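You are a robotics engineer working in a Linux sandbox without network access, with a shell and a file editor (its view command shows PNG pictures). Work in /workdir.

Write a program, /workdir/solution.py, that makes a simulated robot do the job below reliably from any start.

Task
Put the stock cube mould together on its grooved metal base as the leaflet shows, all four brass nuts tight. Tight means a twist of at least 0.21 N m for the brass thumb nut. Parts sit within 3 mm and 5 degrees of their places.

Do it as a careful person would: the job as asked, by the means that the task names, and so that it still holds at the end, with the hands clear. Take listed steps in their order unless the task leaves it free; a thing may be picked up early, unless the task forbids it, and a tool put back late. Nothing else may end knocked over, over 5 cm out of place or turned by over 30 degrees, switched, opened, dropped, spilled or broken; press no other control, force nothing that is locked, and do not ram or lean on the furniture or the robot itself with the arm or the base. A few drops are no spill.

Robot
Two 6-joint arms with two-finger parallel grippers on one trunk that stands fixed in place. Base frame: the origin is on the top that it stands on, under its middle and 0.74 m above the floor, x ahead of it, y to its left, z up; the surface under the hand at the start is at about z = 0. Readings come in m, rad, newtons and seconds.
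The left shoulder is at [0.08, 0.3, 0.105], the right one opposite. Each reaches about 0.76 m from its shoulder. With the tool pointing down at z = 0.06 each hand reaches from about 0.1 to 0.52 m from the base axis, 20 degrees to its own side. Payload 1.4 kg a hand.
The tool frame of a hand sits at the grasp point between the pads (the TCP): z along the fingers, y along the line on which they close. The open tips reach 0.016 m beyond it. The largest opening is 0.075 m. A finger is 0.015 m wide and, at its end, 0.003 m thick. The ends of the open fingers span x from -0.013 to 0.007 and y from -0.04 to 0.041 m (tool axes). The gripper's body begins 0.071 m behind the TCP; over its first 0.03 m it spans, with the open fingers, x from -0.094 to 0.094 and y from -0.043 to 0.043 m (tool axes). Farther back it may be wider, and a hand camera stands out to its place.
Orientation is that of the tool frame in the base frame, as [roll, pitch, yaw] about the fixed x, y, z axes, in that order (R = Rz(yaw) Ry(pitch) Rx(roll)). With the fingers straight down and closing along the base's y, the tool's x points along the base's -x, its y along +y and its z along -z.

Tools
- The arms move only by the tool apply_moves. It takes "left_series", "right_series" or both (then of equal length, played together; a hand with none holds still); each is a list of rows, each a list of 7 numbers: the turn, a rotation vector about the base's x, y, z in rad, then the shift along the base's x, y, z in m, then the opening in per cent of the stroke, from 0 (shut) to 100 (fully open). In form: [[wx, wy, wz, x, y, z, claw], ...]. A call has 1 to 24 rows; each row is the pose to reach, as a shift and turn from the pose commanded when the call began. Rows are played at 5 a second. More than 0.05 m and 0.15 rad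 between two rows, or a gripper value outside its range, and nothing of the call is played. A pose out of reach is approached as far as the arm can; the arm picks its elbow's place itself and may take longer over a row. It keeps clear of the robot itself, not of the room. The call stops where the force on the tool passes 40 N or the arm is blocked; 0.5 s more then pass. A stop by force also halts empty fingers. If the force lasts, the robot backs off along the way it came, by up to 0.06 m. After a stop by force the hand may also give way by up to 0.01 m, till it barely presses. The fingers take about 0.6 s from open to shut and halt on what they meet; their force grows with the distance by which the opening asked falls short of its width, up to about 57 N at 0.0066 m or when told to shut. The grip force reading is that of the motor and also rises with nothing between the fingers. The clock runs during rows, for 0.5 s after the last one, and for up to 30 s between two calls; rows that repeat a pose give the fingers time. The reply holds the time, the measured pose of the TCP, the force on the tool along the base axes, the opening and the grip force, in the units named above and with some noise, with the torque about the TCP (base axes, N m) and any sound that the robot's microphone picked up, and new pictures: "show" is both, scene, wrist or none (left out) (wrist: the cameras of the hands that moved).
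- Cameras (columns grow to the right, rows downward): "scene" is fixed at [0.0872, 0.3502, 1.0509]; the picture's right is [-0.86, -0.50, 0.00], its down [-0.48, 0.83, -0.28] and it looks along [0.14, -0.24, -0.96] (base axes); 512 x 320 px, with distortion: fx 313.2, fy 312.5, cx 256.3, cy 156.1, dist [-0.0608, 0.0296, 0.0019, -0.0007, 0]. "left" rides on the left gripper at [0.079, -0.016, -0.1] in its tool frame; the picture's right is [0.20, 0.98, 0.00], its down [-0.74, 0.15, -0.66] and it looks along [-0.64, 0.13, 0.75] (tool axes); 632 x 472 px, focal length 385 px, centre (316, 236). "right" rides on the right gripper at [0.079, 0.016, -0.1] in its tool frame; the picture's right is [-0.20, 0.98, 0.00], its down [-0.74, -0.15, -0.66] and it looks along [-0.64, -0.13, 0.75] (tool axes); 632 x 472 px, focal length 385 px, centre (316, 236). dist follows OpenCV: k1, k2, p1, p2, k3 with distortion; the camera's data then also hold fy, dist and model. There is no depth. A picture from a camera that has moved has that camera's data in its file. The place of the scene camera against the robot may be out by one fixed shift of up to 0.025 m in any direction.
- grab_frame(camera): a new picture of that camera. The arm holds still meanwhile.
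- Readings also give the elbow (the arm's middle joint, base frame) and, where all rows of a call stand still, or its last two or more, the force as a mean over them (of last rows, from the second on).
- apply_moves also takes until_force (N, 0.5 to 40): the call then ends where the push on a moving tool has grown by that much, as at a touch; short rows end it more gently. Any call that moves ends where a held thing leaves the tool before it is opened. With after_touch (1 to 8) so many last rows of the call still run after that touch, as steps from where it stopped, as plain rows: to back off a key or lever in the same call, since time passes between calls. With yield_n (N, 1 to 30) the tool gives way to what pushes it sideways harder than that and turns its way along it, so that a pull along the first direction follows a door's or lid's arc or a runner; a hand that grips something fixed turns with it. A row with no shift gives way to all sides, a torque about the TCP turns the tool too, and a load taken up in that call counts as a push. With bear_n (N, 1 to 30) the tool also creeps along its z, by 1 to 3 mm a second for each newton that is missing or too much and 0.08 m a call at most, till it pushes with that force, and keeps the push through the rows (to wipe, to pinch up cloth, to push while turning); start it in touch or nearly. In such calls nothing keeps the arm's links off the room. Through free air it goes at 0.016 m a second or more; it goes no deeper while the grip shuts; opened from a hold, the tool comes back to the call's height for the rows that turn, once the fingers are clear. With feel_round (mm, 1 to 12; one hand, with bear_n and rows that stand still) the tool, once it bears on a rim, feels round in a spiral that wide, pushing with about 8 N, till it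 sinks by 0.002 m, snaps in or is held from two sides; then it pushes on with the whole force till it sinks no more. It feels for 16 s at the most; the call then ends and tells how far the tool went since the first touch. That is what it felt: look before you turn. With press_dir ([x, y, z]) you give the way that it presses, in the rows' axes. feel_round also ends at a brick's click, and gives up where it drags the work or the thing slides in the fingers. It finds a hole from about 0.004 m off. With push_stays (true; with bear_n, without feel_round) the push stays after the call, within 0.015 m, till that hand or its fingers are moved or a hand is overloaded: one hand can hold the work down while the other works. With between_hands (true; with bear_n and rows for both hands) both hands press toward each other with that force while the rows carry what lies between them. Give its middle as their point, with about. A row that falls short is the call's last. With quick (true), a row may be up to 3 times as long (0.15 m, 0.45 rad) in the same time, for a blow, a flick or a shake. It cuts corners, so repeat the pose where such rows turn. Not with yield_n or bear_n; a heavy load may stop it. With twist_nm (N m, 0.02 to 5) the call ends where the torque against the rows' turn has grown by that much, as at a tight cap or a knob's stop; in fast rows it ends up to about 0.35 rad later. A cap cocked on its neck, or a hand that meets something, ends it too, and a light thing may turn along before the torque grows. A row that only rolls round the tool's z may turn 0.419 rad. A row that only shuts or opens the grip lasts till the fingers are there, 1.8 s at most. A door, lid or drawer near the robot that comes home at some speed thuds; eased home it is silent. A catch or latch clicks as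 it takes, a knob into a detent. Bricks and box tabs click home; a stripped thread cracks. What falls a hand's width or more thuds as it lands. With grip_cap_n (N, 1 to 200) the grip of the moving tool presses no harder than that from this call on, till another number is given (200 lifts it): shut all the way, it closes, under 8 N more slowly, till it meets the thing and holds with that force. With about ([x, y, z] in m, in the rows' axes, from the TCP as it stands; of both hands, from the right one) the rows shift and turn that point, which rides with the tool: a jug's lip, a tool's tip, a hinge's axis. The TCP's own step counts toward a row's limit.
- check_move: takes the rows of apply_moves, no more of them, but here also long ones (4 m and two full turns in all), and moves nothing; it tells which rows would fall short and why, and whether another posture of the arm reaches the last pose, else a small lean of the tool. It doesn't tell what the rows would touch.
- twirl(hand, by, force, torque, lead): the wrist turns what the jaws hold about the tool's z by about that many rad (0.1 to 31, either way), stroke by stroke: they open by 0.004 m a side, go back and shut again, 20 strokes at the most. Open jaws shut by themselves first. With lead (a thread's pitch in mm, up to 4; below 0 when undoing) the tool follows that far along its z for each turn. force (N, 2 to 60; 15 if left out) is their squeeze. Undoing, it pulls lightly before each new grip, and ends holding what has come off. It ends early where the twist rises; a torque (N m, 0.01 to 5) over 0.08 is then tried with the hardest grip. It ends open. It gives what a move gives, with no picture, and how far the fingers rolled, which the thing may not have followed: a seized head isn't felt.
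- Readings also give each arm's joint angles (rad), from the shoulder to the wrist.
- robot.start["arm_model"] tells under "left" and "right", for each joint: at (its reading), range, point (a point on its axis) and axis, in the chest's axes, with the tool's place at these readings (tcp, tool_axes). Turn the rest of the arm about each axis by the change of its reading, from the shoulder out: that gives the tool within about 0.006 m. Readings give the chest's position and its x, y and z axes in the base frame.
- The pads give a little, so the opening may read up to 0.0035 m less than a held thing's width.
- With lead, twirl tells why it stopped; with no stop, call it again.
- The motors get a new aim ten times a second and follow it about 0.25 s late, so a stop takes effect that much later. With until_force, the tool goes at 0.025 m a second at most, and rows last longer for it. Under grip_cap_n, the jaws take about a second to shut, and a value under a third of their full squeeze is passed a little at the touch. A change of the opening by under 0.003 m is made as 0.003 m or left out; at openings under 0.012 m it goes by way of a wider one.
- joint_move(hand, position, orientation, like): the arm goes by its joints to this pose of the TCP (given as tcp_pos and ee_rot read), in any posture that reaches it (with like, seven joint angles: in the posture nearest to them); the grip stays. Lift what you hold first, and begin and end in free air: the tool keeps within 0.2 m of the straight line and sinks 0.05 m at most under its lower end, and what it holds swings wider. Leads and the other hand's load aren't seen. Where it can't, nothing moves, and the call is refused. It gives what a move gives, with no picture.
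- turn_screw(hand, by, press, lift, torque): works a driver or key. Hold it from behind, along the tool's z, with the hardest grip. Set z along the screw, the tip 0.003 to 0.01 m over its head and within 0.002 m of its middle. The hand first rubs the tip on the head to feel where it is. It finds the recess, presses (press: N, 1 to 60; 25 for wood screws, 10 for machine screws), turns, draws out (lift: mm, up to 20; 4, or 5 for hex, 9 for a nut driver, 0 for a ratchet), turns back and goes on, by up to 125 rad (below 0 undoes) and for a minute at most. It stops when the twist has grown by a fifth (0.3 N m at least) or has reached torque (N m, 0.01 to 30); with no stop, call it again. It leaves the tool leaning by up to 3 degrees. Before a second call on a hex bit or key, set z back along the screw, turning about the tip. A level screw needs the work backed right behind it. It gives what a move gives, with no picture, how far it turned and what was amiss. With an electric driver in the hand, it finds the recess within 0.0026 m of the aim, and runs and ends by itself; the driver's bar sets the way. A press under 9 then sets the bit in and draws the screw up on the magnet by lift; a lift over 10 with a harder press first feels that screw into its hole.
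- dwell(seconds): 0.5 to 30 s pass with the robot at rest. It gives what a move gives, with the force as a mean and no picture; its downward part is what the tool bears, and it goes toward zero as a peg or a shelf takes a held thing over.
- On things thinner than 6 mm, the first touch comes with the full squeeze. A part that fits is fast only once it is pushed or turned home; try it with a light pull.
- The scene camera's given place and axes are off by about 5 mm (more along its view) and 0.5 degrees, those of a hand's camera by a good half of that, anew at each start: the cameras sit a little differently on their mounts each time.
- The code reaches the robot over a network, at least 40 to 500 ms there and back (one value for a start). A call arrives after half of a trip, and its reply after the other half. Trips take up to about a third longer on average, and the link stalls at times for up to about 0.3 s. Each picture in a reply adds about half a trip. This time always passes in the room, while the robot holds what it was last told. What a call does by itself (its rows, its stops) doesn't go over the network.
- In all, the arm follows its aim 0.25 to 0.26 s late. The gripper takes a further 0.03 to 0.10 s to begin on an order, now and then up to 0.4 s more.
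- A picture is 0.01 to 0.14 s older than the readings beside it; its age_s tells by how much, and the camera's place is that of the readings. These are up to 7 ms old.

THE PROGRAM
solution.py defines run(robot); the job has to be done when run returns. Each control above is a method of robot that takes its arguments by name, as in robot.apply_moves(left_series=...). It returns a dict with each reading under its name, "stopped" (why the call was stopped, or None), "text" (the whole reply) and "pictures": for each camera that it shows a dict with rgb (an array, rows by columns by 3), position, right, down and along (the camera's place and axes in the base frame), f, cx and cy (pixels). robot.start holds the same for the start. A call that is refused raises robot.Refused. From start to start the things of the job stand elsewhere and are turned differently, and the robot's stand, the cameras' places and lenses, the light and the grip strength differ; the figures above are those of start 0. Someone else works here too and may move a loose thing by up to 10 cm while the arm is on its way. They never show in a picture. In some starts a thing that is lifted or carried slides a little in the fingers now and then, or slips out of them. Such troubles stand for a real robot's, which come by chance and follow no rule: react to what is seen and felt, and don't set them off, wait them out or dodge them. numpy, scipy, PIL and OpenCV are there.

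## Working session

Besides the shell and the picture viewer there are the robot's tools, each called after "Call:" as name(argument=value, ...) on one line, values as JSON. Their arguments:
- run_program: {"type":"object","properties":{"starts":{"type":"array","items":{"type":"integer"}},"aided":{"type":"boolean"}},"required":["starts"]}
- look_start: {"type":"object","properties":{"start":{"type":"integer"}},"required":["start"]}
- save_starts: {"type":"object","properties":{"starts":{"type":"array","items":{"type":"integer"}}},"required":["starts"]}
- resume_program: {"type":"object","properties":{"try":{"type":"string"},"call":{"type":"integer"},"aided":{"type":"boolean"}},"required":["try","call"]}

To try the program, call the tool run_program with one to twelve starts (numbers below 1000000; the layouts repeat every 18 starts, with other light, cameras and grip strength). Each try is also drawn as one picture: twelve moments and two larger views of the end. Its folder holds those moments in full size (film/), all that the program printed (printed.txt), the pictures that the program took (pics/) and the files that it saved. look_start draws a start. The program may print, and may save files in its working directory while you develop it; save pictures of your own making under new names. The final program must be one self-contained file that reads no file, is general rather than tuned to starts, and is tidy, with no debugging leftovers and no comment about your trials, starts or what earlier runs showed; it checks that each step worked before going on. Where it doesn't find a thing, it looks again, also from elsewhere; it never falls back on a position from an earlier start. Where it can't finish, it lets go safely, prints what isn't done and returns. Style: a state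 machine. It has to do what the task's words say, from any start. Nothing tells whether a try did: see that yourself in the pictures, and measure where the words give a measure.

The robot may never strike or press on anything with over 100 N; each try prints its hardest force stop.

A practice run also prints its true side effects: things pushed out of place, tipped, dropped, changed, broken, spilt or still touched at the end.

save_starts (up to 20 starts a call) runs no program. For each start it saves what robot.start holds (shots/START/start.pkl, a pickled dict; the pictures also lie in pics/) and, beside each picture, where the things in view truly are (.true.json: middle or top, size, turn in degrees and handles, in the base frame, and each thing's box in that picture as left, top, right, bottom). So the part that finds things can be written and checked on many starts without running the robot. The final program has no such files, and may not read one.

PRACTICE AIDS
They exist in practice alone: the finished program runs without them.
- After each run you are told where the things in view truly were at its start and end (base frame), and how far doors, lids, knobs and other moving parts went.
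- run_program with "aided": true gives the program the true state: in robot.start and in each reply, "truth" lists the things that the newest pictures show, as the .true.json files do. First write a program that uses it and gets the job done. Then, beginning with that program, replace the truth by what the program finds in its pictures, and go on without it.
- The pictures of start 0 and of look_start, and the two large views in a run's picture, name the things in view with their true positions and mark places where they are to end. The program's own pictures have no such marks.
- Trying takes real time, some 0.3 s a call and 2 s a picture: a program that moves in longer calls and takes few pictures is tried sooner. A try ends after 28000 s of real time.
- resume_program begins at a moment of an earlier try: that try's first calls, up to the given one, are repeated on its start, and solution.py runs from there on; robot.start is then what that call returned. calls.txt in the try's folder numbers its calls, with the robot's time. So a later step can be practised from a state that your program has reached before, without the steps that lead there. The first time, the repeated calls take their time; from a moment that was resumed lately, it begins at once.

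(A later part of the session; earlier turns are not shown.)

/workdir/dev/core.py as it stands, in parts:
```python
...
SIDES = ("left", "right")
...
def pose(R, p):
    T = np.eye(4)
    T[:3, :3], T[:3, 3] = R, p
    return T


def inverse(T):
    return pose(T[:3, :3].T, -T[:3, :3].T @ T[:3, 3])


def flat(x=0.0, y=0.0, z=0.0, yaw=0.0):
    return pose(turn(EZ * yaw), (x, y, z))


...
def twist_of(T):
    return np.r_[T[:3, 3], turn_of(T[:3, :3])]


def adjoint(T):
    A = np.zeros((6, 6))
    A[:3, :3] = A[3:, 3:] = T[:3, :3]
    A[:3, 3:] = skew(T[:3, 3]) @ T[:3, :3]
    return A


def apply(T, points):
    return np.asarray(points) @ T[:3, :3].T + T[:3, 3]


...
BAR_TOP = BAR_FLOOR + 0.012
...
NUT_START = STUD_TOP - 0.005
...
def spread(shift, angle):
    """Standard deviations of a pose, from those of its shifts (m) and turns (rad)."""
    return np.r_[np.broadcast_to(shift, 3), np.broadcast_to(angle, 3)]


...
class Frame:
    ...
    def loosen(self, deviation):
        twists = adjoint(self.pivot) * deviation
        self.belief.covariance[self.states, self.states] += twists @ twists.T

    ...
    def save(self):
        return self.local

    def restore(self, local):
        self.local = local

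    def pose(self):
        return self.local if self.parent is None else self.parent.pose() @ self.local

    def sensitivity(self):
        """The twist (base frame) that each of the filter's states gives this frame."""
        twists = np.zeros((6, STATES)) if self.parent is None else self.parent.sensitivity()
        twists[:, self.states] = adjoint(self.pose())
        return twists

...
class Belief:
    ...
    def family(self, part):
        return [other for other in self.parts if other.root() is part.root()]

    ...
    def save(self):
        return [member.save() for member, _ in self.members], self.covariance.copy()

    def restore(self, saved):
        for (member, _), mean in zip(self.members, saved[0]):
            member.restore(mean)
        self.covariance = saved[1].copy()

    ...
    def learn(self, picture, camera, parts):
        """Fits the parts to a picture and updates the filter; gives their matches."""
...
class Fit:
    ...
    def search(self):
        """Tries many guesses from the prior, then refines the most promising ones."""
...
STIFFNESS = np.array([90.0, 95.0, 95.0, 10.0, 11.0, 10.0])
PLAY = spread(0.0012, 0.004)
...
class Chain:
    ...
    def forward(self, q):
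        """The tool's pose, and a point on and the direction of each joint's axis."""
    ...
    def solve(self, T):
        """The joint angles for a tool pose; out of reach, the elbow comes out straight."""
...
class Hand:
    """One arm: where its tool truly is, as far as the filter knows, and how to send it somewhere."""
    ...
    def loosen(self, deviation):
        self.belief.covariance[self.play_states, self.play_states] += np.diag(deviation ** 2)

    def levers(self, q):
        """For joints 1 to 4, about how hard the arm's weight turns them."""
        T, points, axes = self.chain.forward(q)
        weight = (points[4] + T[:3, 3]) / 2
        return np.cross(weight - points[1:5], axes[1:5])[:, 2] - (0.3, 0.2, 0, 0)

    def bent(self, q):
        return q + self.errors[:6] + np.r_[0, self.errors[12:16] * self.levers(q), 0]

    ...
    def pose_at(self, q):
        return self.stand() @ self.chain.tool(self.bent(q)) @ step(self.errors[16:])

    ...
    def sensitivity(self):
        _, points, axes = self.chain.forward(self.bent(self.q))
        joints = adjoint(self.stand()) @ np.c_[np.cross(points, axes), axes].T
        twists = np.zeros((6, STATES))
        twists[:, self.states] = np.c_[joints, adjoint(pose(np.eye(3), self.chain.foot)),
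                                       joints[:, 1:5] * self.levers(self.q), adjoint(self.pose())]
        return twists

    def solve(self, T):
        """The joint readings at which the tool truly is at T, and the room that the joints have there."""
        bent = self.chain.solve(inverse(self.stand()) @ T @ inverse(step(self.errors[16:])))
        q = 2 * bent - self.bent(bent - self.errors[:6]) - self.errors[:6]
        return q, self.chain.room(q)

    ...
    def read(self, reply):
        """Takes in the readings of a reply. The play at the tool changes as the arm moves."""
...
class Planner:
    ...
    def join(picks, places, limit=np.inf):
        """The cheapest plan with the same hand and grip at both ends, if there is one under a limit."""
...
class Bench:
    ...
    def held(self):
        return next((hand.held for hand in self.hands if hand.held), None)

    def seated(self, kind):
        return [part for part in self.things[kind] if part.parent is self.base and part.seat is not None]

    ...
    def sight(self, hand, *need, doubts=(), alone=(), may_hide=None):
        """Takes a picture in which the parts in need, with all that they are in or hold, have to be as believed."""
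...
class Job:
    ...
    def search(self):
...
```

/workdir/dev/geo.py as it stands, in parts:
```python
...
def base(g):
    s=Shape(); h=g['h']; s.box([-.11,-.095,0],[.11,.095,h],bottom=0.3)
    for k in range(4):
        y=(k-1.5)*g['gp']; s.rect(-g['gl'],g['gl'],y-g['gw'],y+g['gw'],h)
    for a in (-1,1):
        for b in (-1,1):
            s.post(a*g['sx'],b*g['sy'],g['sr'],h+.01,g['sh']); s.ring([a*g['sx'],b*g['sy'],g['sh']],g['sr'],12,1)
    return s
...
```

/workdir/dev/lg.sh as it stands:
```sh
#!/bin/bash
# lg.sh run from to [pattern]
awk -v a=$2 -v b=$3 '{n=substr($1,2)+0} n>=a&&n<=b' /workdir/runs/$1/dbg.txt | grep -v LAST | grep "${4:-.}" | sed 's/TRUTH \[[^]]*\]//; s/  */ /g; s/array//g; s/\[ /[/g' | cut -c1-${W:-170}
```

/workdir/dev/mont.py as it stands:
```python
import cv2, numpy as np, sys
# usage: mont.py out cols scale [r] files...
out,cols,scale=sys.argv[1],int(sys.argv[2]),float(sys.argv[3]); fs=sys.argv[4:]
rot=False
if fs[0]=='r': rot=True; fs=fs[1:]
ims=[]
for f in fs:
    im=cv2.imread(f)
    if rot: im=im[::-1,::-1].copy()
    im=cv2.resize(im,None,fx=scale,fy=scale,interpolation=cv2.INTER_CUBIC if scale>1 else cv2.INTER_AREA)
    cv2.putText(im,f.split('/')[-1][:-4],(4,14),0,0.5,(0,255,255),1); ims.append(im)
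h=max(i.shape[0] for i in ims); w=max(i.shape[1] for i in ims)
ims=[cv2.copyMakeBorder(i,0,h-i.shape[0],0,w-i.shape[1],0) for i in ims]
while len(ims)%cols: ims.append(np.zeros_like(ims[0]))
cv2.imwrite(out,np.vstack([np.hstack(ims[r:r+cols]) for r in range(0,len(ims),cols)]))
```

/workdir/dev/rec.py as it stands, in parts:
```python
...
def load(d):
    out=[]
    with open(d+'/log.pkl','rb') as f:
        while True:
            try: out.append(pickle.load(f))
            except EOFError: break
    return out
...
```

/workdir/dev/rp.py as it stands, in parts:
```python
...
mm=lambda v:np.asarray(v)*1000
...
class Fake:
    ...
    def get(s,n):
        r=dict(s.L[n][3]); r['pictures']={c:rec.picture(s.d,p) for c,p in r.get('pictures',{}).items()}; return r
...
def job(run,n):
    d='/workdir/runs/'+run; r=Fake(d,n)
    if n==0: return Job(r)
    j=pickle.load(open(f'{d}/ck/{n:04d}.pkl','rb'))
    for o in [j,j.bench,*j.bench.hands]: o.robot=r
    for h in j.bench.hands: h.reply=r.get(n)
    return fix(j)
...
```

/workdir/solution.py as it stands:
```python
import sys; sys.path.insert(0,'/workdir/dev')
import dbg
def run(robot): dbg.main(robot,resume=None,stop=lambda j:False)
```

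```bash
cd /workdir && cp -r src dev/src_028; python3 dev/es.py 028; grep -n "SETBACK\|HUNT" runs/028*/dbg.txt | sed 's/runs.028_//; s/dbg.txt:[0-9]*://; s/  */ /g' | cut -c1-250
```

```text
long slat
  tilt -1..0.15 n=19 side rms 2.1 max 3.4  dz mean -0.2 sd 0.4 max 0.9 traces 1.2 fails 0
  tilt 0.15..0.35 n=8 side rms 2.7 max 3.7  dz mean -0.4 sd 0.5 max 1.6 traces 1.1 fails 0
  tilt 0.35..0.45 n=4 side rms 2.0 max 3.3  dz mean 0.1 sd 0.3 max 0.5 traces 1.0 fails 0
  tilt 0.45..0.55 n=2 side rms 3.3 max 3.9  dz mean 0.0 sd 0.3 max 0.3 traces 1.5 fails 0
cross slat
  tilt -1..0.15 n=17 side rms 1.1 max 2.0  dz mean 0.6 sd 0.5 max 1.5 traces 0.2 fails 0
  tilt 0.15..0.35 n=7 side rms 1.4 max 2.1  dz mean 1.1 sd 0.5 max 1.8 traces 1.7 fails 0
  tilt 0.35..0.45 n=4 side rms 2.3 max 3.6  dz mean 0.9 sd 0.3 max 1.3 traces 1.2 fails 0
  tilt 0.45..0.55 n=8 side rms 1.9 max 3.4  dz mean 0.8 sd 0.3 max 1.3 traces 0.4 fails 0
  tilt 0.55..1 n=12 side rms 1.8 max 3.2  dz mean 0.4 sd 0.4 max 1.4 traces 0.6 fails 0
bar
  tilt -1..0.15 n=8 side rms 1.0 max 1.6  dz mean -0.3 sd 0.4 max 1.2 traces 0.0 fails 0
  tilt 0.15..0.35 n=7 side rms 1.3 max 2.0  dz mean 0.0 sd 0.6 max 1.3 traces 0.1 fails 0
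  tilt 0.55..1 n=1 side rms 0.6 max 0.6  dz mean -0.5 sd 0.0 max 0.5 traces 0.0 fails 0
nut
  tilt -1..0.15 n=14 side rms 1.5 max 2.4  dz mean -0.3 sd 0.7 max 1.4 traces 0.1 fails 0
  tilt 0.15..0.35 n=3 side rms 1.3 max 1.6  dz mean -0.1 sd 0.4 max 0.6 traces 0.0 fails 0
  tilt 0.35..0.45 n=2 side rms 1.3 max 1.7  dz mean -0.4 sd 0.4 max 0.8 traces 0.5 fails 0
  tilt 0.45..0.55 n=1 side rms 0.6 max 0.6  dz mean -0.2 sd 0.0 max 0.2 traces 1.0 fails 0
  tilt 0.55..1 n=2 side rms 1.8 max 2.3  dz mean -0.4 sd 0.2 max 0.6 traces 0.5 fails 0
lid
  tilt -1..0.15 n=5 side rms 1.3 max 2.2  dz mean -0.2 sd 0.3 max 0.5 traces 0.2 fails 0
  tilt 0.15..0.35 n=2 side rms 1.0 max 1.0  dz mean 0.4 sd 0.2 max 0.6 traces 0.5 fails 0
  tilt 0.45..0.55 n=1 side rms 2.2 max 2.2  dz mean 0.6 sd 0.0 max 0.6 traces 2.0 fails 0
028_start226 255 cross slat left 0.4 1.6 1.4 [ 3.6  0.4  1.3  0.6  3.6 32.7] 1 0
start195/[470] SETBACK left arm: stopped in row 4 (left hand): the held thing left the tool; the commanded pose is now the measured one
start195/[484] HUNT nut#8 [178.4 14.6] 11s ('mid [188.3 26. 8. ] x [-53.1 -84.7 0. ] z [ 0. 0. 100.]', None, True, 'TRUTH [0.182, 0.016, 0.008] inbase [ 94. -186. 8.] yaw -122.0 tilt 0 [0.0, 0.016]')
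start220/[492] SETBACK right arm: stopped in row 14 (right hand): the held thing left the tool; the commanded pose is now the measured one
start220/[503] HUNT nut#8 [ 352.3 -305.3] 19s ('mid [ 413. -475.9 8. ] x [-97.1 -24.1 0. ] z [ 0. 0. 100.]', None, True, 'TRUTH [0.417, -0.475, 0.008] inbase [394. 77.6 8. ] yaw 65.0 tilt 0 [0.0, 0.016]')
start220/[505] SETBACK the nut isn't where it was
start220/[519] HUNT nut#7 [186.8 -96.6] 12s ('mid [136.1 -58.4 8. ] x [-78.4 -62. 0. ] z [ 0. 0. 100.]', None, True, 'TRUTH [0.137, -0.059, 0.008] inbase [ 9.6 -244.3 8. ] yaw 26.0 tilt 0 [0.0, 0.016]')
start220/[628] SETBACK the nut isn't where it was
start220/[644] HUNT nut#9 [466.3 -23.3] 14s ('mid [466. -24.1 81.1] x [10.3 99.5 0. ] z [ -0.1 -0. 100. ]', 'base', False, 'TRUTH [0.467, -0.023, 0.081] inbase [-59.3 81.1 81. ] yaw 114.0 tilt 0 [0.073, 0.089]')
start222/[50] SETBACK the long slat isn't where it was
start222/[63] HUNT long slat#11 [ 432.1 -190. ] 15s ('mid [ 430.8 -189.9 30.2] x [ 0.3 -100. -0. ] z [-12.5 -0.1 99.2]', None, False, 'TRUTH [0.431, -0.183, 0.03] inbase [ 0.8 43. 30. ] yaw 91.0 tilt 7 [0.012, 0.048]')
start224/[500] SETBACK a nut is still missing
start226/[329] SETBACK the cross slat isn't where it was
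start226/[343] HUNT cross slat#15 [402.3 -48.4] 14s ('mid [399.6 -47.5 34. ] x [-97.9 20.2 -0. ] z [ -0. -0. 100.]', 'base', False, 'TRUTH [0.39, -0.05, 0.034] inbase [-44.9 -1.1 34. ] yaw -13.0 tilt 0 [0.02, 0.048]')
start226/[387] SETBACK right arm: stopped in row 4 (right hand): the held thing left the tool; the commanded pose is now the measured one
start226/[399] HUNT lid#1 [ 473. -362.1] 19s ('mid [ 471.4 -362.1 6.5] x [-6.3 99.8 0. ] z [ 0. 0. 100.]', None, True, 'TRUTH [0.456, -0.366, 0.018] inbase [248.2 134.3 18. ] yaw -88.0 tilt 0 [0.0, 0.035]')
start226/[1114] SETBACK right arm: stopped in row 4 (right hand): the held thing left the tool; the commanded pose is now the measured one
start226/[1134] SETBACK right arm: stopped in row 4 (right hand): the held thing left the tool; the commanded pose is now the measured one
start226/[1150] SETBACK right arm: stopped in row 7 (right hand): the held thing left the tool; the commanded pose is now the measured one
```

```bash
cd /workdir && cp dev/core.py solution.py; dev/lg.sh 028_start226 1098 1175 | cut -c1-150
```

```text
[1099] open 0.042 -> 0.0425 0.1 F [-0.7 -0.4 0. ] T [10. 70. 0.]
[1100] step [4.1 -1.4 -0.2 2.4 -9.1 -1. ] F [-5. -1.3 -0.6] T [20. -30. 0.] 
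[1101] obs r OK b279:0.45 n80:0.36 | b297:0.51 n85:0.34 | b247:0.47 n70:0.37 | b302:0.86 n73:0.79 1.1s F [-5.4 -1.5 -1.4] op 42.5
[1101] nut [60. -80. 66.] 
[1102] settle 1 [0.6 -1.5 1. 5.9 -3.1 -53.2]
[1103] obs r OK b318:0.59 n85:0.46 | b316:0.85 n85:0.79 0.6s F [-2.7 -1.3 -1.2] op 42.5
[1103] nut [60. -80. 66.1] 
[1106] settle 3 [2.5 2. 2.8 15.9 -19.8 -51.6]
[1107] open 0 -> 0.0266 53.2 F [-2.4 -0.8 1.5] T [10. -300. 20.]
[1108] step [6.8 3.5 2.6 30.2 -12.5 -34.2] F [3.4 0.7 3. ] T [-250. 170. 360.] 
[1108] TWIST 6 1 392 360
[1109] step [5.2 5.9 2.8 38.8 -9.3 -32.8] F [3.9 -1.7 2.6] T [-220. 390. 350.] 
[1109] TWIST 6 1 414 350
[1110] step [6.7 7.6 3. 32.3 -31.5 -9.4] F [1.8 -1.8 2. ] T [170. 170. 120.] 
[1110] TWIST 6 1 165 120
[1111] step [8.4 5.6 2.8 27.8 -40.6 -12.8] F [1.2 -0.7 1.7] T [190. 110. 80.] 
[1111] TWIST 6 1 102 80
[1112] step [9.7 2.1 3. 19.1 -40.6 -24.1] F [-4.2 -3.5 1. ] T [70. 20. 90.] 
[1112] TWIST 6 1 134 90
[1113] step [10.8 -1.4 2.8 7.8 -46.6 -25.2] F [-4.1 -2.4 0.5] T [140. 10. 50.] 
[1113] TWIST 6 1 102 50
[1114] SETBACK right arm: stopped in row 4 (right hand): the held thing left the tool; the commanded pose is now the measured one
[1114] STATE recover 3079s
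[1116] open 0.014 -> 0.014 0.1 F [0.1 0.8 1.2] T [60. 70. 10.]
[1117] go [-2.5 -2.3 2.9 -5.1 10.4 4.8] F [-2.8 -2.3 -0.9]
[1117] STATE choose 3081s
[1117] STATE screw 3081s
[1117] STROKES right tilt 0.5 span 2.2 0.4s
[1118] travel right [-1.3 2.6 -3.2 0.3 0.5 12.7]
[1119] obs r OK b183:0.87 n85:0.84 0.4s F [3. 2.2 0.9] op 42.1
[1119] nut [60. -80. 65.8] 
[1120] go [0.6 -2.6 -0.1 -3.2 1.6 -6.7] F [0.8 -0.4 1.7]
[1121] step [5.3 -3.5 -0.8 -19.9 -40.8 -0.4] F [-7. -1.6 -0.7] T [70. -50. -10.] 
[1122] obs r OK b251:0.47 n71:0.36 | b264:0.49 n85:0.37 | b251:0.50 n70:0.45 | b278:0.85 n73:0.77 1.1s F [-5.4 -1.5 -1.3] op 42.1
[1122] nut [60. -80. 66.1] 
[1125] settle 3 [-0.7 -0.9 -5.4 -5.5 36.3 49.8]
[1126] obs r OK b286:0.61 n85:0.45 | b268:0.85 n74:0.76 0.6s F [1.3 0.9 0.5] op 42.1
[1126] nut [60. -80. 66.] 
[1128] settle 2 [2.3 -0.3 1.2 3.1 -6.2 51.8]
[1129] open 0 -> 0.027 53.0 F [-5.7 -2. 1.2] T [90. -450. -50.]
[1130] step [5.3 0.1 0.9 -2.5 -14.6 -16.8] F [3.5 -0.3 1.1] T [10. 80. 90.] 
[1130] TWIST 6 1 119 90
[1131] step [1.7 1.6 2.9 10.9 7.5 -24.8] F [4.7 0.7 0.3] T [-10. 200. 180.] 
[1131] TWIST 6 1 204 180
[1132] step [2.3 1. 3. 14.4 8.4 -50.4] F [-2.3 -2.9 -0.8] T [-10. 140. 400.] 
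[1132] TWIST 6 1 419 400
[1133] step [6.6 -0.5 2.6 14.9 -3. -30.7] F [-3.6 -2.4 0.6] T [60. 0. 200.] 
[1133] TWIST 6 1 235 200
[1134] SETBACK right arm: stopped in row 4 (right hand): the held thing left the tool; the commanded pose is now the measured one
[1134] STATE recover 3145s
[1136] open 0.014 -> 0.014 0.0 F [0.8 0.9 0.2] T [0. 50. -20.]
[1137] go [-1. -3.3 2.3 -5.3 10.4 -0.6] F [-5.7 -4.4 -3.2]
[1137] STATE choose 3147s
[1137] STATE screw 3147s
[1137] STROKES right tilt 0.5 span 2.2 0.4s
[1138] travel right [-2.1 1.2 -2.2 -1.5 2.4 13.5]
[1139] obs r OK b185:0.86 n85:0.84 0.3s F [2.9 1.3 1.6] op 42.1
[1139] nut [60. -79.9 65.7] 
[1140] go [-0. -2.9 -1.6 -4. 5. -7.3] F [0.7 0.2 1.5]
[1141] step [5.5 -3.8 -0.7 -14.2 -37.7 -2.6] F [-0.5 0.1 1.6] T [40. 40. 30.] 
[1142] obs r OK b278:0.49 n69:0.41 | b269:0.52 n67:0.42 | b257:0.48 n70:0.48 | b301:0.85 n72:0.78 1.0s F [-2.7 -0.7 -0.8] op 42.1
[1142] nut [60. -80. 65.4] 
[1145] settle 3 [-0.1 0.3 -0.4 -5.4 20.3 43.8]
[1146] obs r OK b260:0.55 n84:0.43 | b252:0.84 n79:0.78 0.6s F [-0.8 0.7 1.6] op 42.1
[1146] nut [60. -80. 65.6] 
[1147] settle 1 [0.4 1.1 1.8 7.9 10.8 43.3]
[1148] open 0 -> 0.0266 53.2 F [-3.6 -3.7 -0.2] T [140. -340. -40.]
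[1149] step [4.7 3.6 1.6 19.9 4.8 -19.5] F [2. -1.6 1.9] T [40. -160. 140.] 
[1149] TWIST 6 1 171 140
[1150] SETBACK right arm: stopped in row 7 (right hand): the held thing left the tool; the commanded pose is now the measured one
[1150] STATE recover 3188s
[1152] open 0.014 -> 0.014 0.0 F [2. 0. 1.3] T [-40. 30. 10.]
[1153] go [-3.1 -2.2 1. -7.2 13.3 -0.4] F [-2.9 -2. -1.4]
[1153] STATE choose 3189s
[1153] STATE screw 3189s
[1153] STROKES left tilt 0.6 span 1.5 0.4s
[1155] travel right [0.3 -7.7 -3.9 321.4 77.5 7.8]
[1157] travel left [-0.4 -7.1 -1.9 -16.2 -6.7 -5.3]
[1158] obs l OK b317:0.75 n85:0.76 | b316:0.76 n85:0.76 0.6s F [2.3 -2.6 0.4] op 41.8
[1158] nut [60. -80. 65.6] 
[1159] go [0.3 1. -0.8 4.2 3.4 1.5] F [4. -2.3 1.7]
[1160] step [-0.7 0.1 4.6 -0.9 -13.8 -1.5] F [-1.8 2.4 -0.2] T [10. 20. -10.] 
[1161] obs l OK b207:0.80 n85:0.86 0.4s F [-1.9 3. -0.4] op 41.8
[1161] POOR cross rack#2:113:0.55
[1161] nut [60. -80. 66.2] 
[1162] settle 1 [-0. -0.3 0.9 -2.1 -12.8 -0.2]
[1163] obs l OK b204:0.80 n85:0.81 | b205:0.79 n85:0.81 0.6s F [-2.4 3.8 -1.9] op 41.8
[1163] POOR cross rack#2:117:0.56
[1163] nut [60. -80. 66.2] 
[1164] open 0 -> 0.027 53.1 F [-0.6 3.3 0.5] T [-300. -20. -50.]
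[1165] step [-0.4 -0.7 0.5 3.4 11.3 -12.4] F [3.4 -3.1 2.2] T [-80. -10. -40.] 
[1165] TWIST 6 1 -19 -40
[1166] step [-3.2 5. 2.1 25.6 24.9 -36.4] F [-1.5 -0.4 1.2] T [10. -10. 320.] 
[1166] TWIST 6 1 324 320
[1167] step [-1.8 4.3 1.6 20.2 12.6 -42.6] F [-2.3 0.7 -0.8] T [-170. 320. 290.] 
[1167] TWIST 6 1 298 290
[1168] step [-1.1 5.5 1.3 21.4 17.4 -17.8] F [0.6 -2.2 0.4] T [-40. 110. 190.] 
[1168] TWIST 6 1 189 190
[1170] open 0.042 -> 0.0425 0.0 F [3.3 -2. 1.5] T [0. 90. -10.]
[1171] step [0.4 -1.1 1.9 -1.2 -1.9 -0.7] F [0.4 0.8 -0.1] T [10. 60. -20.] 
[1172] obs l OK b204:0.79 n85:0.83 | b202:0.79 n85:0.84 0.6s F [-3.2 3.2 -1.2] op 42.5
[1172] POOR cross rack#2:115:0.55
[1172] nut [60. -80. 66.1] 
[1173] open 0 -> 0.0263 53.4 F [-0.4 1.8 -0.5] T [-190. 20. -70.]
[1174] step [-1.6 0.5 0.5 10.9 11.7 -46.2] F [3. -2.9 0.5] T [-140. -10. 340.] 
[1174] TWIST 6 1 361 340
[1175] step [-5.5 2.7 0.9 14.7 18.4 -30.4] F [3.6 -5.1 -1.1] T [220. 20. 320.] 
[1175] TWIST 6 1 332 320
```

```bash
cd /workdir/runs/028_start226/ov && python3 /workdir/dev/mont.py /tmp/m.png 2 0.7 1101.jpg 1103.jpg 1119.jpg 1122.jpg; cd /workdir; grep -n "STROKES\|STATE screw" runs/028_start226/dbg.txt | grep STROKES; dev/lg.sh 028_start226 1075 1099 | cut -c1-150
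```

```text
1012:[606] STROKES right tilt 0.2 span 2.4 0.4s
1141:[722] STROKES right tilt 0.0 span 3.2 0.7s
1218:[793] STROKES right tilt 0.5 span 2.1 0.3s
1379:[956] STROKES left tilt 0.1 span 3.2 0.9s
1467:[1026] STROKES right tilt 0.2 span 2.6 0.5s
1505:[1052] STROKES right tilt 0.0 span 3.2 1.5s
1537:[1071] STROKES right tilt 0.5 span 2.2 0.4s
1602:[1117] STROKES right tilt 0.5 span 2.2 0.4s
1630:[1137] STROKES right tilt 0.5 span 2.2 0.4s
1652:[1153] STROKES left tilt 0.6 span 1.5 0.4s
1705:[1187] STROKES left tilt 0.1 span 3.2 1.0s
1746:[1210] STROKES right tilt 0.2 span 2.6 0.5s
1767:[1225] STROKES right tilt 0.0 span 3.2 0.8s
1782:[1234] STROKES right tilt 0.5 span 2.2 0.4s
1801:[1249] STROKES left tilt 0.1 span 3.2 1.0s
[1075] step [4.1 -2.2 0.7 -12.4 -20.8 1.1] F [1.6 2. 1.8] T [-30. 0. -20.] 
[1076] obs r OK b269:0.46 n83:0.40 | b285:0.48 n85:0.40 | b258:0.46 n73:0.40 | b275:0.83 n73:0.78 1.0s F [-4.1 -0.7 -0.1] op 42.5
[1076] nut [60. -80. 67.1] 
[1077] settle 1 [0.9 0.8 0.2 5.5 11.9 -7.3]
[1078] obs r OK b300:0.82 n85:0.77 | b303:0.84 n85:0.77 0.6s F [4.1 1.9 1.2] op 42.5
[1078] nut [60. -80. 66.9] 
[1079] open 0 -> 0.0266 52.9 F [4.9 1.8 2.2] T [-150. 340. -40.]
[1080] step [3.8 1.2 0.1 11.8 6.4 -8.9] F [1.8 -0.4 -0.2] T [10. -100. -10.] 
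[1080] TWIST 6 1 8 -10
[1081] step [0.5 0.8 1.7 14.2 -4.3 -0.9] F [2.9 -0.4 0.1] T [240. 120. 20.] 
[1081] TWIST 6 1 38 20
[1082] step [1.5 -1.7 1.2 6.6 -2.9 -14.7] F [-3.2 -2.8 0.8] T [60. 10. 60.] 
[1082] TWIST 6 1 95 60
[1083] step [8.3 -3.2 -1. -1.7 -19.9 -11.8] F [-6. -4.2 -0.1] T [370. -230. 30.] 
[1083] TWIST 6 1 136 30
[1085] open 0.042 -> 0.0425 0.0 F [-3.4 -3.1 -1.1] T [100. 0. 0.]
[1086] step [3.7 -0.3 -0.1 3.6 -5.3 -6.5] F [-7.4 -2. -2. ] T [-40. -50. -20.] 
[1087] obs r OK b260:0.45 n76:0.37 | b303:0.53 n85:0.32 | b283:0.45 n84:0.39 | b301:0.84 n74:0.80 1.1s F [-5.6 -0.7 -1.5] op 42.5
[1087] nut [60. -80. 66.5] 
[1088] settle 1 [-0.8 -1.6 -0.3 5.4 0.6 -44.7]
[1089] obs r OK b322:0.55 n85:0.39 | b316:0.83 n85:0.75 0.6s F [-2.6 -1.1 -0.9] op 42.5
[1089] nut [60. -80.1 66.5] 
[1092] settle 3 [0.3 -0.9 -1.5 5.9 4.9 -48.8]
[1093] open 0 -> 0.0266 52.8 F [-0.5 -1.8 3.5] T [170. -300. 20.]
[1094] step [6.2 2.1 0. 10.2 -14.7 -1.9] F [4.4 1.2 1.7] T [60. 120. 50.] 
[1094] TWIST 6 1 84 50
[1095] step [2.1 1.9 1.9 10.1 -11.4 -4.5] F [4.1 1.3 1.1] T [50. 160. 20.] 
[1095] TWIST 6 1 36 20
[1096] step [4.3 -2.3 2. 3.9 -18.9 -5.3] F [-3.5 -4.8 -0.4] T [250. -100. -50.] 
[1096] TWIST 6 1 19 -50
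[1097] step [10.3 -4.2 -0.9 -5.3 -33.3 -14.9] F [-6.2 -3.9 -0.4] T [400. -170. -20.] 
[1097] TWIST 6 1 97 -20
[1099] open 0.042 -> 0.0425 0.1 F [-0.7 -0.4 0. ] T [10. 70. 0.]
```

View /tmp/m.png

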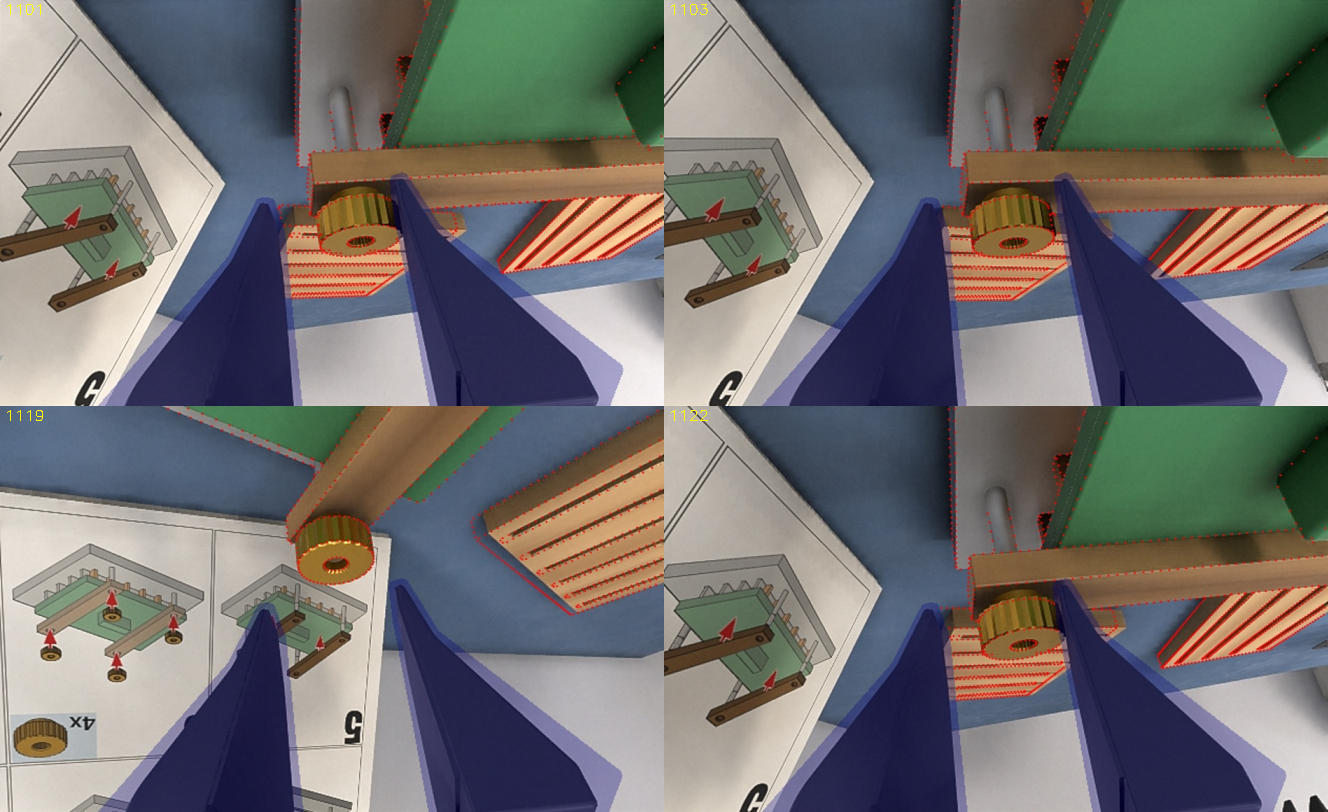

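```bash
cd /workdir && cat dev/rec.py | head -40; cat > dev/ex.py <<'EOF'
"""offline: camera-to-base poses from the pictures alone, with the joint readings. ex.py run"""
import sys,re,glob; sys.path.insert(0,'/workdir/dev')
from rp import *
for run in sys.argv[1:]:
    st=[(int(m[1]),m[2]) for l in open(f'/workdir/runs/{run}/dbg.txt') if (m:=re.search(r'^\[(\d+)\] STATE (\w+)',l))]
    out=[]
    for (n,name),(end,_) in zip(st,st[1:]):
        if name not in('fit','inspect','screw') or end==n: continue
        j=job(run,n); b=j.bench; r=j.robot
        for k in range(n+1,end+1):
            if r.L[k][1]!='apply_moves': continue
            h=b.hands[0 if 'left_series' in r.L[k][2] else 1]
            if not r.L[k][3].get('pictures'): h.read(r.get(k)); continue
            r.n=k-1
            try: ok=b.sight(h,b.base)
            except Setback: ok=None
            if not ok or ok[0].edges<.7 or ok[0].points<170: continue
            for p in b.seated('nut'): p.seat=flat(*p.seat[:2,3],np.clip(p.local[2,3],BAR_TOP,NUT_START))
            keep=b.belief.save(); play=h.errors[16:].copy(); h.loosen(spread(.01,.03)); b.belief.learn(h.picture,h.camera,b.belief.family(b.base))
            tw=adjoint(inverse(h.camera.pose()))@(h.camera.sensitivity()-b.base.sensitivity())
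            out.append(dict(k=k,state=name,side=h.side,q=h.q,m=h.motors,rel=inverse(b.base.pose())@h.camera.pose(),C=tw@b.belief.covariance@tw.T,play=play,F=h.force,T=h.torque,base=b.base.pose(),cam=h.camera.local,err=h.errors.copy(),held=h.held and h.held.kind))
            b.belief.restore(keep)
    pickle.dump((out,[h.chain for h in b.hands]),open(f'/workdir/dev/arm_{run}.pkl','wb')); print(run,len(out),flush=True)
EOF
export OMP_NUM_THREADS=1; python3 dev/ex.py 028_start226 028_start232 028_start220 > /tmp/o1 2>&1 & python3 dev/ex.py 028_start223 028_start233 028_start222 > /tmp/o2 2>&1; wait; cat /tmp/o1 /tmp/o2
```

```text
"""Development wrapper: logs every call and reply to log.pkl (pictures as files)."""
import pickle, time, cv2, os, numpy as np
class Rec:
    def __init__(s,robot):
        s._r=robot; s.Refused=robot.Refused; s.start=robot.start; s._n=0; s._f=open('log.pkl','wb'); os.makedirs('im',exist_ok=True)
        s._log('start',{},robot.start,0)
    def _log(s,name,kw,r,dt):
        r=dict(r); pics={}
        for c,p in (r.get('pictures') or {}).items():
            p=dict(p); f=f'im/{s._n:04d}_{c}.png'; cv2.imwrite(f,p.pop('rgb')[:,:,::-1],[cv2.IMWRITE_PNG_COMPRESSION,1]); p['file']=f; pics[c]=p
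        r['pictures']=pics
        pickle.dump((s._n,name,kw,r,dt),s._f); s._f.flush(); s._n+=1
    def note(s,tag,**kw):
        pickle.dump((s._n-1,'note',dict(tag=tag,**kw),{},0),s._f); s._f.flush()
    def __getattr__(s,name):
        def call(**kw):
            t=time.time()
            try: r=getattr(s._r,name)(**kw)
            except s.Refused as e:
                s._log(name,kw,{'refused':str(e)},time.time()-t); raise
            s._log(name,kw,r,time.time()-t); return r
        return call
def load(d):
    out=[]
    with open(d+'/log.pkl','rb') as f:
        while True:
            try: out.append(pickle.load(f))
            except EOFError: break
    return out
def picture(d,p):
    p=dict(p); p['rgb']=cv2.imread(d+'/'+p['file'])[:,:,::-1].copy(); return p
028_start226 199
028_start232 185
028_start220 169
028_start223 148
028_start233 165
028_start222 168
```

```bash
cd /workdir && cat > dev/af.py <<'EOF'
"""Batch fits of arm error models."""
import sys,glob; sys.path.insert(0,'/workdir/dev')
from rp import *
def data(run):
    out,chains=pickle.load(open(f'/workdir/dev/arm_{run}.pkl','rb'))
    for side,ch in zip(SIDES,chains):
        D=[d for d in out if d['side']==side and np.linalg.norm(d['F'])<7]
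        if len(D)>25: yield side,ch,D
def design(ch,D):
    h=Hand.__new__(Hand); h.chain=ch; h.errors=D[-1]['err'].copy(); h.errors[16:]=0; base=D[-1]['base']; cam=D[-1]['cam']; rows=[]
    for d in D:
        T=h.pose_at(d['q']); E=T@cam; r=twist_of(inverse(E)@base@d['rel'])
        _,P,A=ch.forward(h.bent(d['q'])); toE=adjoint(inverse(E)); J=toE@np.c_[np.cross(P,A),A].T
        rows.append(dict(d,r=r,J=J,toE=toE,Tt=T,P=P,A=A,lev=h.levers(d['q']),tool=adjoint(inverse(cam))))
    return rows
def grav(x,j,p): return np.cross(p-x['P'][j],x['A'][j])[2]
TERMS=dict(
 off=lambda x:x['J']*.04, stand=lambda x:x['toE']*.02, cam=lambda x:np.diag(spread(.002,.004)),
 sag=lambda x:x['J'][:,1:5]*x['lev']*(.028,.03,.04,.03),
 sagL=lambda x:x['J'][:,1:5]*x['lev']*(.05,.05,.3,.3),
 sagR=lambda x:x['J'][:,5:]*grav(x,5,apply(x['Tt'],(.05,0,0)))*.3,
 sagC=lambda x:np.c_[[x['J'][:,j]*(grav(x,j,apply(x['Tt'],(.05,0,0)))-grav(x,j,x['Tt'][:3,3])) for j in(3,4)]].T*.2,
 gain=lambda x:x['J']*(x['q']-(0,1.2,1.3,.8,1.57,0))*.01,
 sin1=lambda x:np.c_[x['J']*np.sin(x['q']),x['J']*np.cos(x['q'])]*.007,
 sin2=lambda x:np.c_[x['J']*np.sin(2*x['q']),x['J']*np.cos(2*x['q'])]*.003,
 length=lambda x:np.c_[[x['toE'][:,:3]@(x['P'][j+1]-x['P'][j]) for j in (1,2,3)]].T*.01,
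 twist=lambda x:np.c_[[x['toE']@np.r_[np.cross(x['P'][j],a),a] for j in (1,2,3) for u in [(x['P'][j+1]-x['P'][j])/np.linalg.norm(x['P'][j+1]-x['P'][j])] for a in (u,np.cross(u,x['A'][j]))]].T*.005,
 flex=lambda x:x['J']*(np.cross(x['A'],x['Tt'][:3,3]-x['P'])@x['F']+x['A']@x['T'])/STIFFNESS*.3,
)
def fit(rows,names,play=PLAY*.6):
    X=[np.hstack([TERMS[n](x) for n in names]) for x in rows]; W=[np.linalg.inv(x['C']+(x['tool']*play)@(x['tool']*play).T) for x in rows]
    w=np.ones(len(rows))
    for _ in range(3):
        H=np.eye(X[0].shape[1])+sum(k*a.T@b@a for k,a,b in zip(w,X,W)); th=np.linalg.solve(H,sum(k*a.T@b@x['r'] for k,a,b,x in zip(w,X,W,rows)))
        res=[x['r']-a@th for x,a in zip(rows,X)]; chi=np.array([r@b@r for r,b in zip(res,W)]); w=1/(1+chi/30)
    return th,np.array([np.linalg.solve(x['tool'],r) for x,r in zip(rows,res)]),(30*np.log(1+chi/30)).sum()+th@th+np.linalg.slogdet(H)[1]
RUNS=[f.split('arm_')[1][:-4] for f in sorted(glob.glob('/workdir/dev/arm_*.pkl'))]
SETS=[(run[-3:]+side[0],design(ch,D)) for run in RUNS for side,ch,D in data(run)]
B=['off','stand','cam','sag']
if __name__=='__main__':
    print('      ',*['%6s'%n for n,_ in SETS]); print('n     ',*['%6d'%len(r) for _,r in SETS])
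    b=[fit(r,B) for _,r in SETS]; print('base  ',*['%6.0f'%x[2] for x in b],mm(np.vstack([x[1] for x in b]).std(0)))
    for extra in [[n] for n in TERMS if n not in B]+[a.split(',') for a in sys.argv[1:]]:
        f=[fit(r,B+extra) for _,r in SETS]; print('%-6s'%','.join(extra),*['%6.0f'%(x[2]-y[2]) for x,y in zip(f,b)],mm(np.vstack([x[1] for x in f]).std(0)))
EOF
OMP_NUM_THREADS=1 python3 dev/af.py
```

```text
         220l   220r   222r   223r   226l   226r   232l   232r   233l   233r
n          60    109    158    137     73    126     82    103    116     49
base      198    402    489    444    262   1316    312    317    298    170 [0.9 0.7 0.6 2.7 3.  2.5]
sagL        5      4      7      7      8    -19      4      6      4      2 [0.9 0.6 0.6 2.7 3.  2.5]
sagR        0     -0      1     -0     -0    -74      1     -6      0     -1 [0.9 0.6 0.6 2.8 3.  2.3]
sagC        3     -4      5      7      5    -23      4      6      7      4 [0.9 0.6 0.6 2.8 3.  2.4]
gain       10    -14      6    -11     13   -194      2     -6     11     -3 [0.8 0.6 0.5 2.7 3.  2.1]
sin1        5    -12     -3    -46      4   -201     -1    -17      7     -4 [0.8 0.6 0.5 2.7 2.9 1.9]
sin2        2     -7    -10    -47      1   -205    -10    -20      3     -3 [0.8 0.6 0.5 2.6 2.9 2. ]
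length      3      6      4     -1      1   -148      3    -13      2     -1 [0.8 0.6 0.5 2.7 2.9 2.4]
twist       1     -6      4     -0    -10   -441     -7    -24      2    -11 [0.6 0.6 0.6 2.8 3.1 2.1]
flex       17     10      9     -5     12    -45     -5     -4     18     16 [0.8 0.6 0.5 2.7 3.  2.4]
```

```bash
cd /workdir && cat > /tmp/t4.py <<'EOF'
import sys; sys.path.insert(0,'/workdir/dev')
from af import *
rows=dict(SETS)['226r']
good=[x for x in rows if not(793<x['k']<956 or 1071<x['k']<1153 or x['k']>1234)]
th,_,c=fit(good,B); print(c,len(good))
for x in rows:
    r=np.linalg.solve(x['tool'],x['r']-np.hstack([TERMS[n](x) for n in B])@th); R=x['Tt'][:3,:3]
    if x['k']>560 and (793<x['k']<850 or x['k']>1071 and x['k']<1150 or np.abs(r[:3]).max()>.002): print(x['k'],np.round(x['q']*100).astype(int),'world',mm(R@r[:3]),mm(R@r[3:]),'joint',np.round(mm(np.linalg.solve(x['J'],x['tool']@r))).astype(int),'F',x['F'])
EOF
OMP_NUM_THREADS=1 python3 /tmp/t4.py
```

```text
550.9008788351221 79
569 [ 33  44 139 108 174  50] world [-0.2  2.1  0.7] [-3.5  5.3  0.8] joint [  6   8 -15  14   3   4] F [1.6 1.  0.3]
724 [ 64  27 155 143 156 -40] world [-2.   0.7  0.7] [ 3.8 -2.9  0.4] joint [ 5 -9  8 -3 -1  4] F [2.8 0.8 0.6]
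796 [ 51  58 114 103 159  10] world [-2.  -0.6 -0.3] [1.4 6.  0.1] joint [ 0 -5  8  2 -4  2] F [2.1 1.4 1.5]
799 [ 43  81  84 136 113 -98] world [ 6.2 -4.7 -3.3] [ 5.4 11.2 -4.6] joint [-17  33 -44  24 -12 -11] F [-4.2 -1.2 -1.5]
801 [  43   78   87  136  113 -101] world [ 5.9 -1.8 -3.7] [ 5.8 10.   1.1] joint [-12  37 -48  23 -12 -11] F [4.5 1.5 0. ]
807 [ 43  80  84 136 113 -98] world [ 7.  -3.4 -3. ] [-2.7  8.6 -2.8] joint [-13  43 -65  36  -4 -11] F [-5.4 -1.2 -1.4]
809 [  43   81   83  140  113 -103] world [ 6.5 -4.5 -3.3] [ 2.7  8.3 -7. ] joint [-16  32 -43  21  -8  -9] F [-3.3 -1.7 -1.6]
816 [ 42  81  84 137 113 -99] world [ 6.7 -4.2 -2.5] [-0.8 11.9 -2.4] joint [-15  44 -69  41  -7 -13] F [-4.1 -0.4 -1.7]
820 [ 42  79  86 135 113 -99] world [ 5.6 -2.7 -3. ] [ 0.   6.2 -2.8] joint [-11  31 -43  21  -5  -8] F [2.5 1.4 0.8]
827 [ 43  80  84 136 112 -98] world [ 6.3 -3.  -2.2] [-1.5  5.6 -2.1] joint [-12  36 -56  30  -3 -10] F [-3.6  0.4 -0.9]
830 [  42   82   82  140  112 -104] world [ 7.  -3.6 -3.1] [-1.6  6.6 -5.5] joint [-13  39 -58  29  -3  -8] F [-1.4 -0.1  0.3]
839 [ 43  81  82 138 114 -98] world [ 6.9 -4.2 -3. ] [ 1.7 14.  -3.7] joint [-16  46 -70  41 -10 -12] F [-4.  -1.2 -0.2]
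841 [ 43  75  94 130 113 -99] world [ 4.2 -4.  -1.5] [  2.5   7.  -11.5] joint [-13  15 -19  10  -5   0] F [4.7 1.1 0.6]
847 [ 43  81  84 137 114 -98] world [ 7.3 -3.4 -2.8] [ 1.9 12.9  4.8] joint [-15  52 -81  48 -12 -20] F [-5.2 -1.4 -1.7]
849 [ 43  77  91 132 114 -99] world [ 5.2 -0.7 -3.5] [2.2 8.6 2.4] joint [ -8  36 -48  23  -8 -10] F [4.3 1.5 1.8]
858 [ 43  80  84 136 114 -98] world [ 6.8 -4.4 -2.5] [ 0.7 12.8 -2.2] joint [-16  45 -69  41  -9 -14] F [-5.2 -1.2 -0.1]
860 [ 43  78  88 136 114 -99] world [ 5.8 -2.7 -2.7] [-1.   6.3 -3.5] joint [-11  32 -46  23  -3  -8] F [5.5 1.4 1.3]
869 [ 43  81  84 137 113 -99] world [ 7.2 -3.4 -2.7] [ 1.3 10.5  4.4] joint [-15  50 -77  45 -10 -19] F [-3.4 -1.2 -0.8]
871 [  44   81   84  138  113 -104] world [ 6.7 -3.5 -2.8] [-2.3  8.8 -3.6] joint [-13  42 -64  35  -4 -10] F [-1.7 -1.  -0.2]
880 [ 42  80  85 136 114 -99] world [ 6.1 -5.7 -1.3] [-4.6 11.  -0. ] joint [-16  40 -67  46  -4 -17] F [-4.6 -1.5 -1.4]
884 [ 43  78  89 132 114 -99] world [ 4.7 -5.1 -1.8] [ 0.2 12.9 -3. ] joint [-16  29 -45  32  -9 -12] F [3.9 1.5 0.5]
891 [ 43  81  85 135 112 -98] world [ 6.7 -3.9 -3.1] [ 1.5 11.4 -3.6] joint [-15  41 -60  34  -9 -11] F [-5.1 -0.7 -1.2]
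893 [  43   81   83  139  112 -105] world [ 6.7 -3.9 -3. ] [-2.2  6.1 -6.9] joint [-13  35 -51  25  -2  -7] F [-1.6 -0.7 -1. ]
902 [ 43  82  84 136 113 -98] world [ 7.4 -2.1 -3.6] [ 1.8 11.   2.1] joint [-13  51 -76  40  -9 -14] F [-5.1 -1.  -0.7]
904 [ 43  75  95 129 113 -99] world [ 3.5 -2.  -2.3] [-6.   7.6 -3.1] joint [ -6  25 -35  22   1  -4] F [3.9 0.9 0.5]
910 [ 42  80  86 135 113 -98] world [ 6.  -4.7 -2.6] [ 1.  12.8 -4.1] joint [-16  38 -56  34  -9 -11] F [-5.2 -0.4 -1. ]
912 [  44   80   86  136  113 -103] world [ 5.8 -3.1 -2.8] [-1.3  7.4 -5. ] joint [-12  33 -47  24  -3  -7] F [-2.4 -1.  -1. ]
919 [ 43  80  87 134 114 -99] world [ 6.1 -1.9 -2.9] [-0.3  4.2 -2.8] joint [ -9  33 -47  21  -3  -7] F [-4.  -1.9 -0.8]
921 [ 44  78  89 135 114 -99] world [ 5.  -3.  -2.2] [-1.3  6.9 -3.7] joint [-11  28 -40  22  -3  -7] F [3.7 1.5 0.5]
929 [ 42  80  86 136 114 -99] world [ 6.4 -5.3 -2. ] [-1.6 11.6 -4.1] joint [-17  39 -61  39  -6 -13] F [-4.8 -1.2 -1.7]
933 [  43   81   84  138  114 -103] world [ 6.7 -4.6 -2.8] [-0.6  9.4 -4.1] joint [-16  38 -57  33  -6 -12] F [-3.6 -1.8 -1.5]
941 [ 43  80  87 134 113 -98] world [ 6.3 -2.6 -2.9] [-0.7  5.  -4.4] joint [-11  34 -48  22  -3  -7] F [-5.4 -1.1 -1.5]
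943 [  44   80   86  137  113 -103] world [ 6.5 -4.3 -2.8] [ 0.9 12.3 -4.4] joint [-16  40 -59  35  -8 -11] F [-2.8 -1.3 -1.6]
952 [ 43  80  87 134 113 -98] world [ 6.  -2.8 -3.6] [ 2.   7.1 -1.5] joint [-12  34 -45  21  -7 -10] F [-5.3 -1.  -1.8]
956 [ 43  77  91 132 113 -99] world [ 4.7 -2.6 -3.1] [ 1.3  5.9 -2.8] joint [-10  24 -29  13  -5  -7] F [-0.2  0.1 -1. ]
1073 [ 52  59 116 100 157   5] world [-1.8  0.7  0.2] [ 1.5 -1.5  2.3] joint [ 3 -8 12 -6  0  1] F [3.3 0.9 0.6]
1076 [  42   86   77  144  109 -109] world [ 7.8 -4.5 -3.2] [ 0.4  9.6 -4.5] joint [-17  49 -76  41  -6 -13] F [-4.1 -0.7 -0.1]
1078 [  43   80   87  138  112 -110] world [ 5.6 -4.1 -2.9] [-0.2  5.8 -5.7] joint [-14  26 -35  17  -4  -8] F [4.1 1.9 1.2]
1087 [  42   85   78  143  111 -110] world [ 7.5 -4.4 -3.8] [ 0.3  7.  -5.9] joint [-16  41 -59  29  -5 -10] F [-5.6 -0.7 -1.5]
1089 [  43   85   77  145  111 -114] world [ 8.7 -5.3 -3.8] [ 1.4  8.3 -8. ] joint [-19  47 -70  35  -7 -11] F [-2.6 -1.1 -0.9]
1101 [  43   85   78  143  111 -109] world [ 8.  -4.5 -3.6] [ 1.   8.  -5.1] joint [-17  46 -68  34  -6 -12] F [-5.4 -1.5 -1.4]
1103 [  43   86   77  146  111 -115] world [ 8.1 -5.3 -3.5] [ 3.5  8.3 -8.4] joint [-19  41 -60  29  -8 -11] F [-2.7 -1.3 -1.2]
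1119 [ 50  59 115 102 157   5] world [-1.9  0.7 -0.1] [2.8 5.  1.7] joint [ 2 -3  5  1 -4  2] F [3.  2.2 0.9]
1122 [  42   88   73  147  107 -109] world [ 8.9 -5.2 -3.4] [ 2.5 13.2 -4.3] joint [-20  62 -99  55 -10 -16] F [-5.4 -1.5 -1.3]
1126 [  43   77   91  131  113 -104] world [ 4.7 -2.6 -2.7] [-1.3  5.7 -0. ] joint [-10  27 -36  19  -4 -10] F [1.3 0.9 0.5]
1139 [ 51  59 115 101 157   6] world [-2.4  0.2 -0.7] [1.8 6.4 4.1] joint [ 1 -4  9  1 -6  0] F [2.9 1.3 1.6]
1146 [  43   79   90  132  113 -105] world [ 5.5 -4.2 -2.8] [-2.2  5.7 -4.2] joint [-13  27 -36  20  -2  -9] F [-0.8  0.7  1.6]
1215 [ 31  65 104 138 156   3] world [ 2.   0.8 -0.2] [ 3.2  5.3 -0.7] joint [ -1  16 -25  13  -5   0] F [3.6 1.1 0.9]
1227 [ 64  25 159 139 157 -41] world [-1.7  1.1  0.8] [ 2.4 -0.7  1.3] joint [ 5 -5  3  0 -1  4] F [2.4 1.1 0.8]
1240 [  42   88   73  147  108 -109] world [ 8.8 -5.2 -3.6] [-1.9 11.1 -3.8] joint [-18  62 -98  55  -5 -16] F [-5.6 -0.4 -0.2]
1244 [  43   79   88  135  113 -106] world [ 5.8 -3.9 -3.3] [-6.1 12.   1.7] joint [-12  42 -63  40  -3 -15] F [ 0.8 -0.2  0.3]
```

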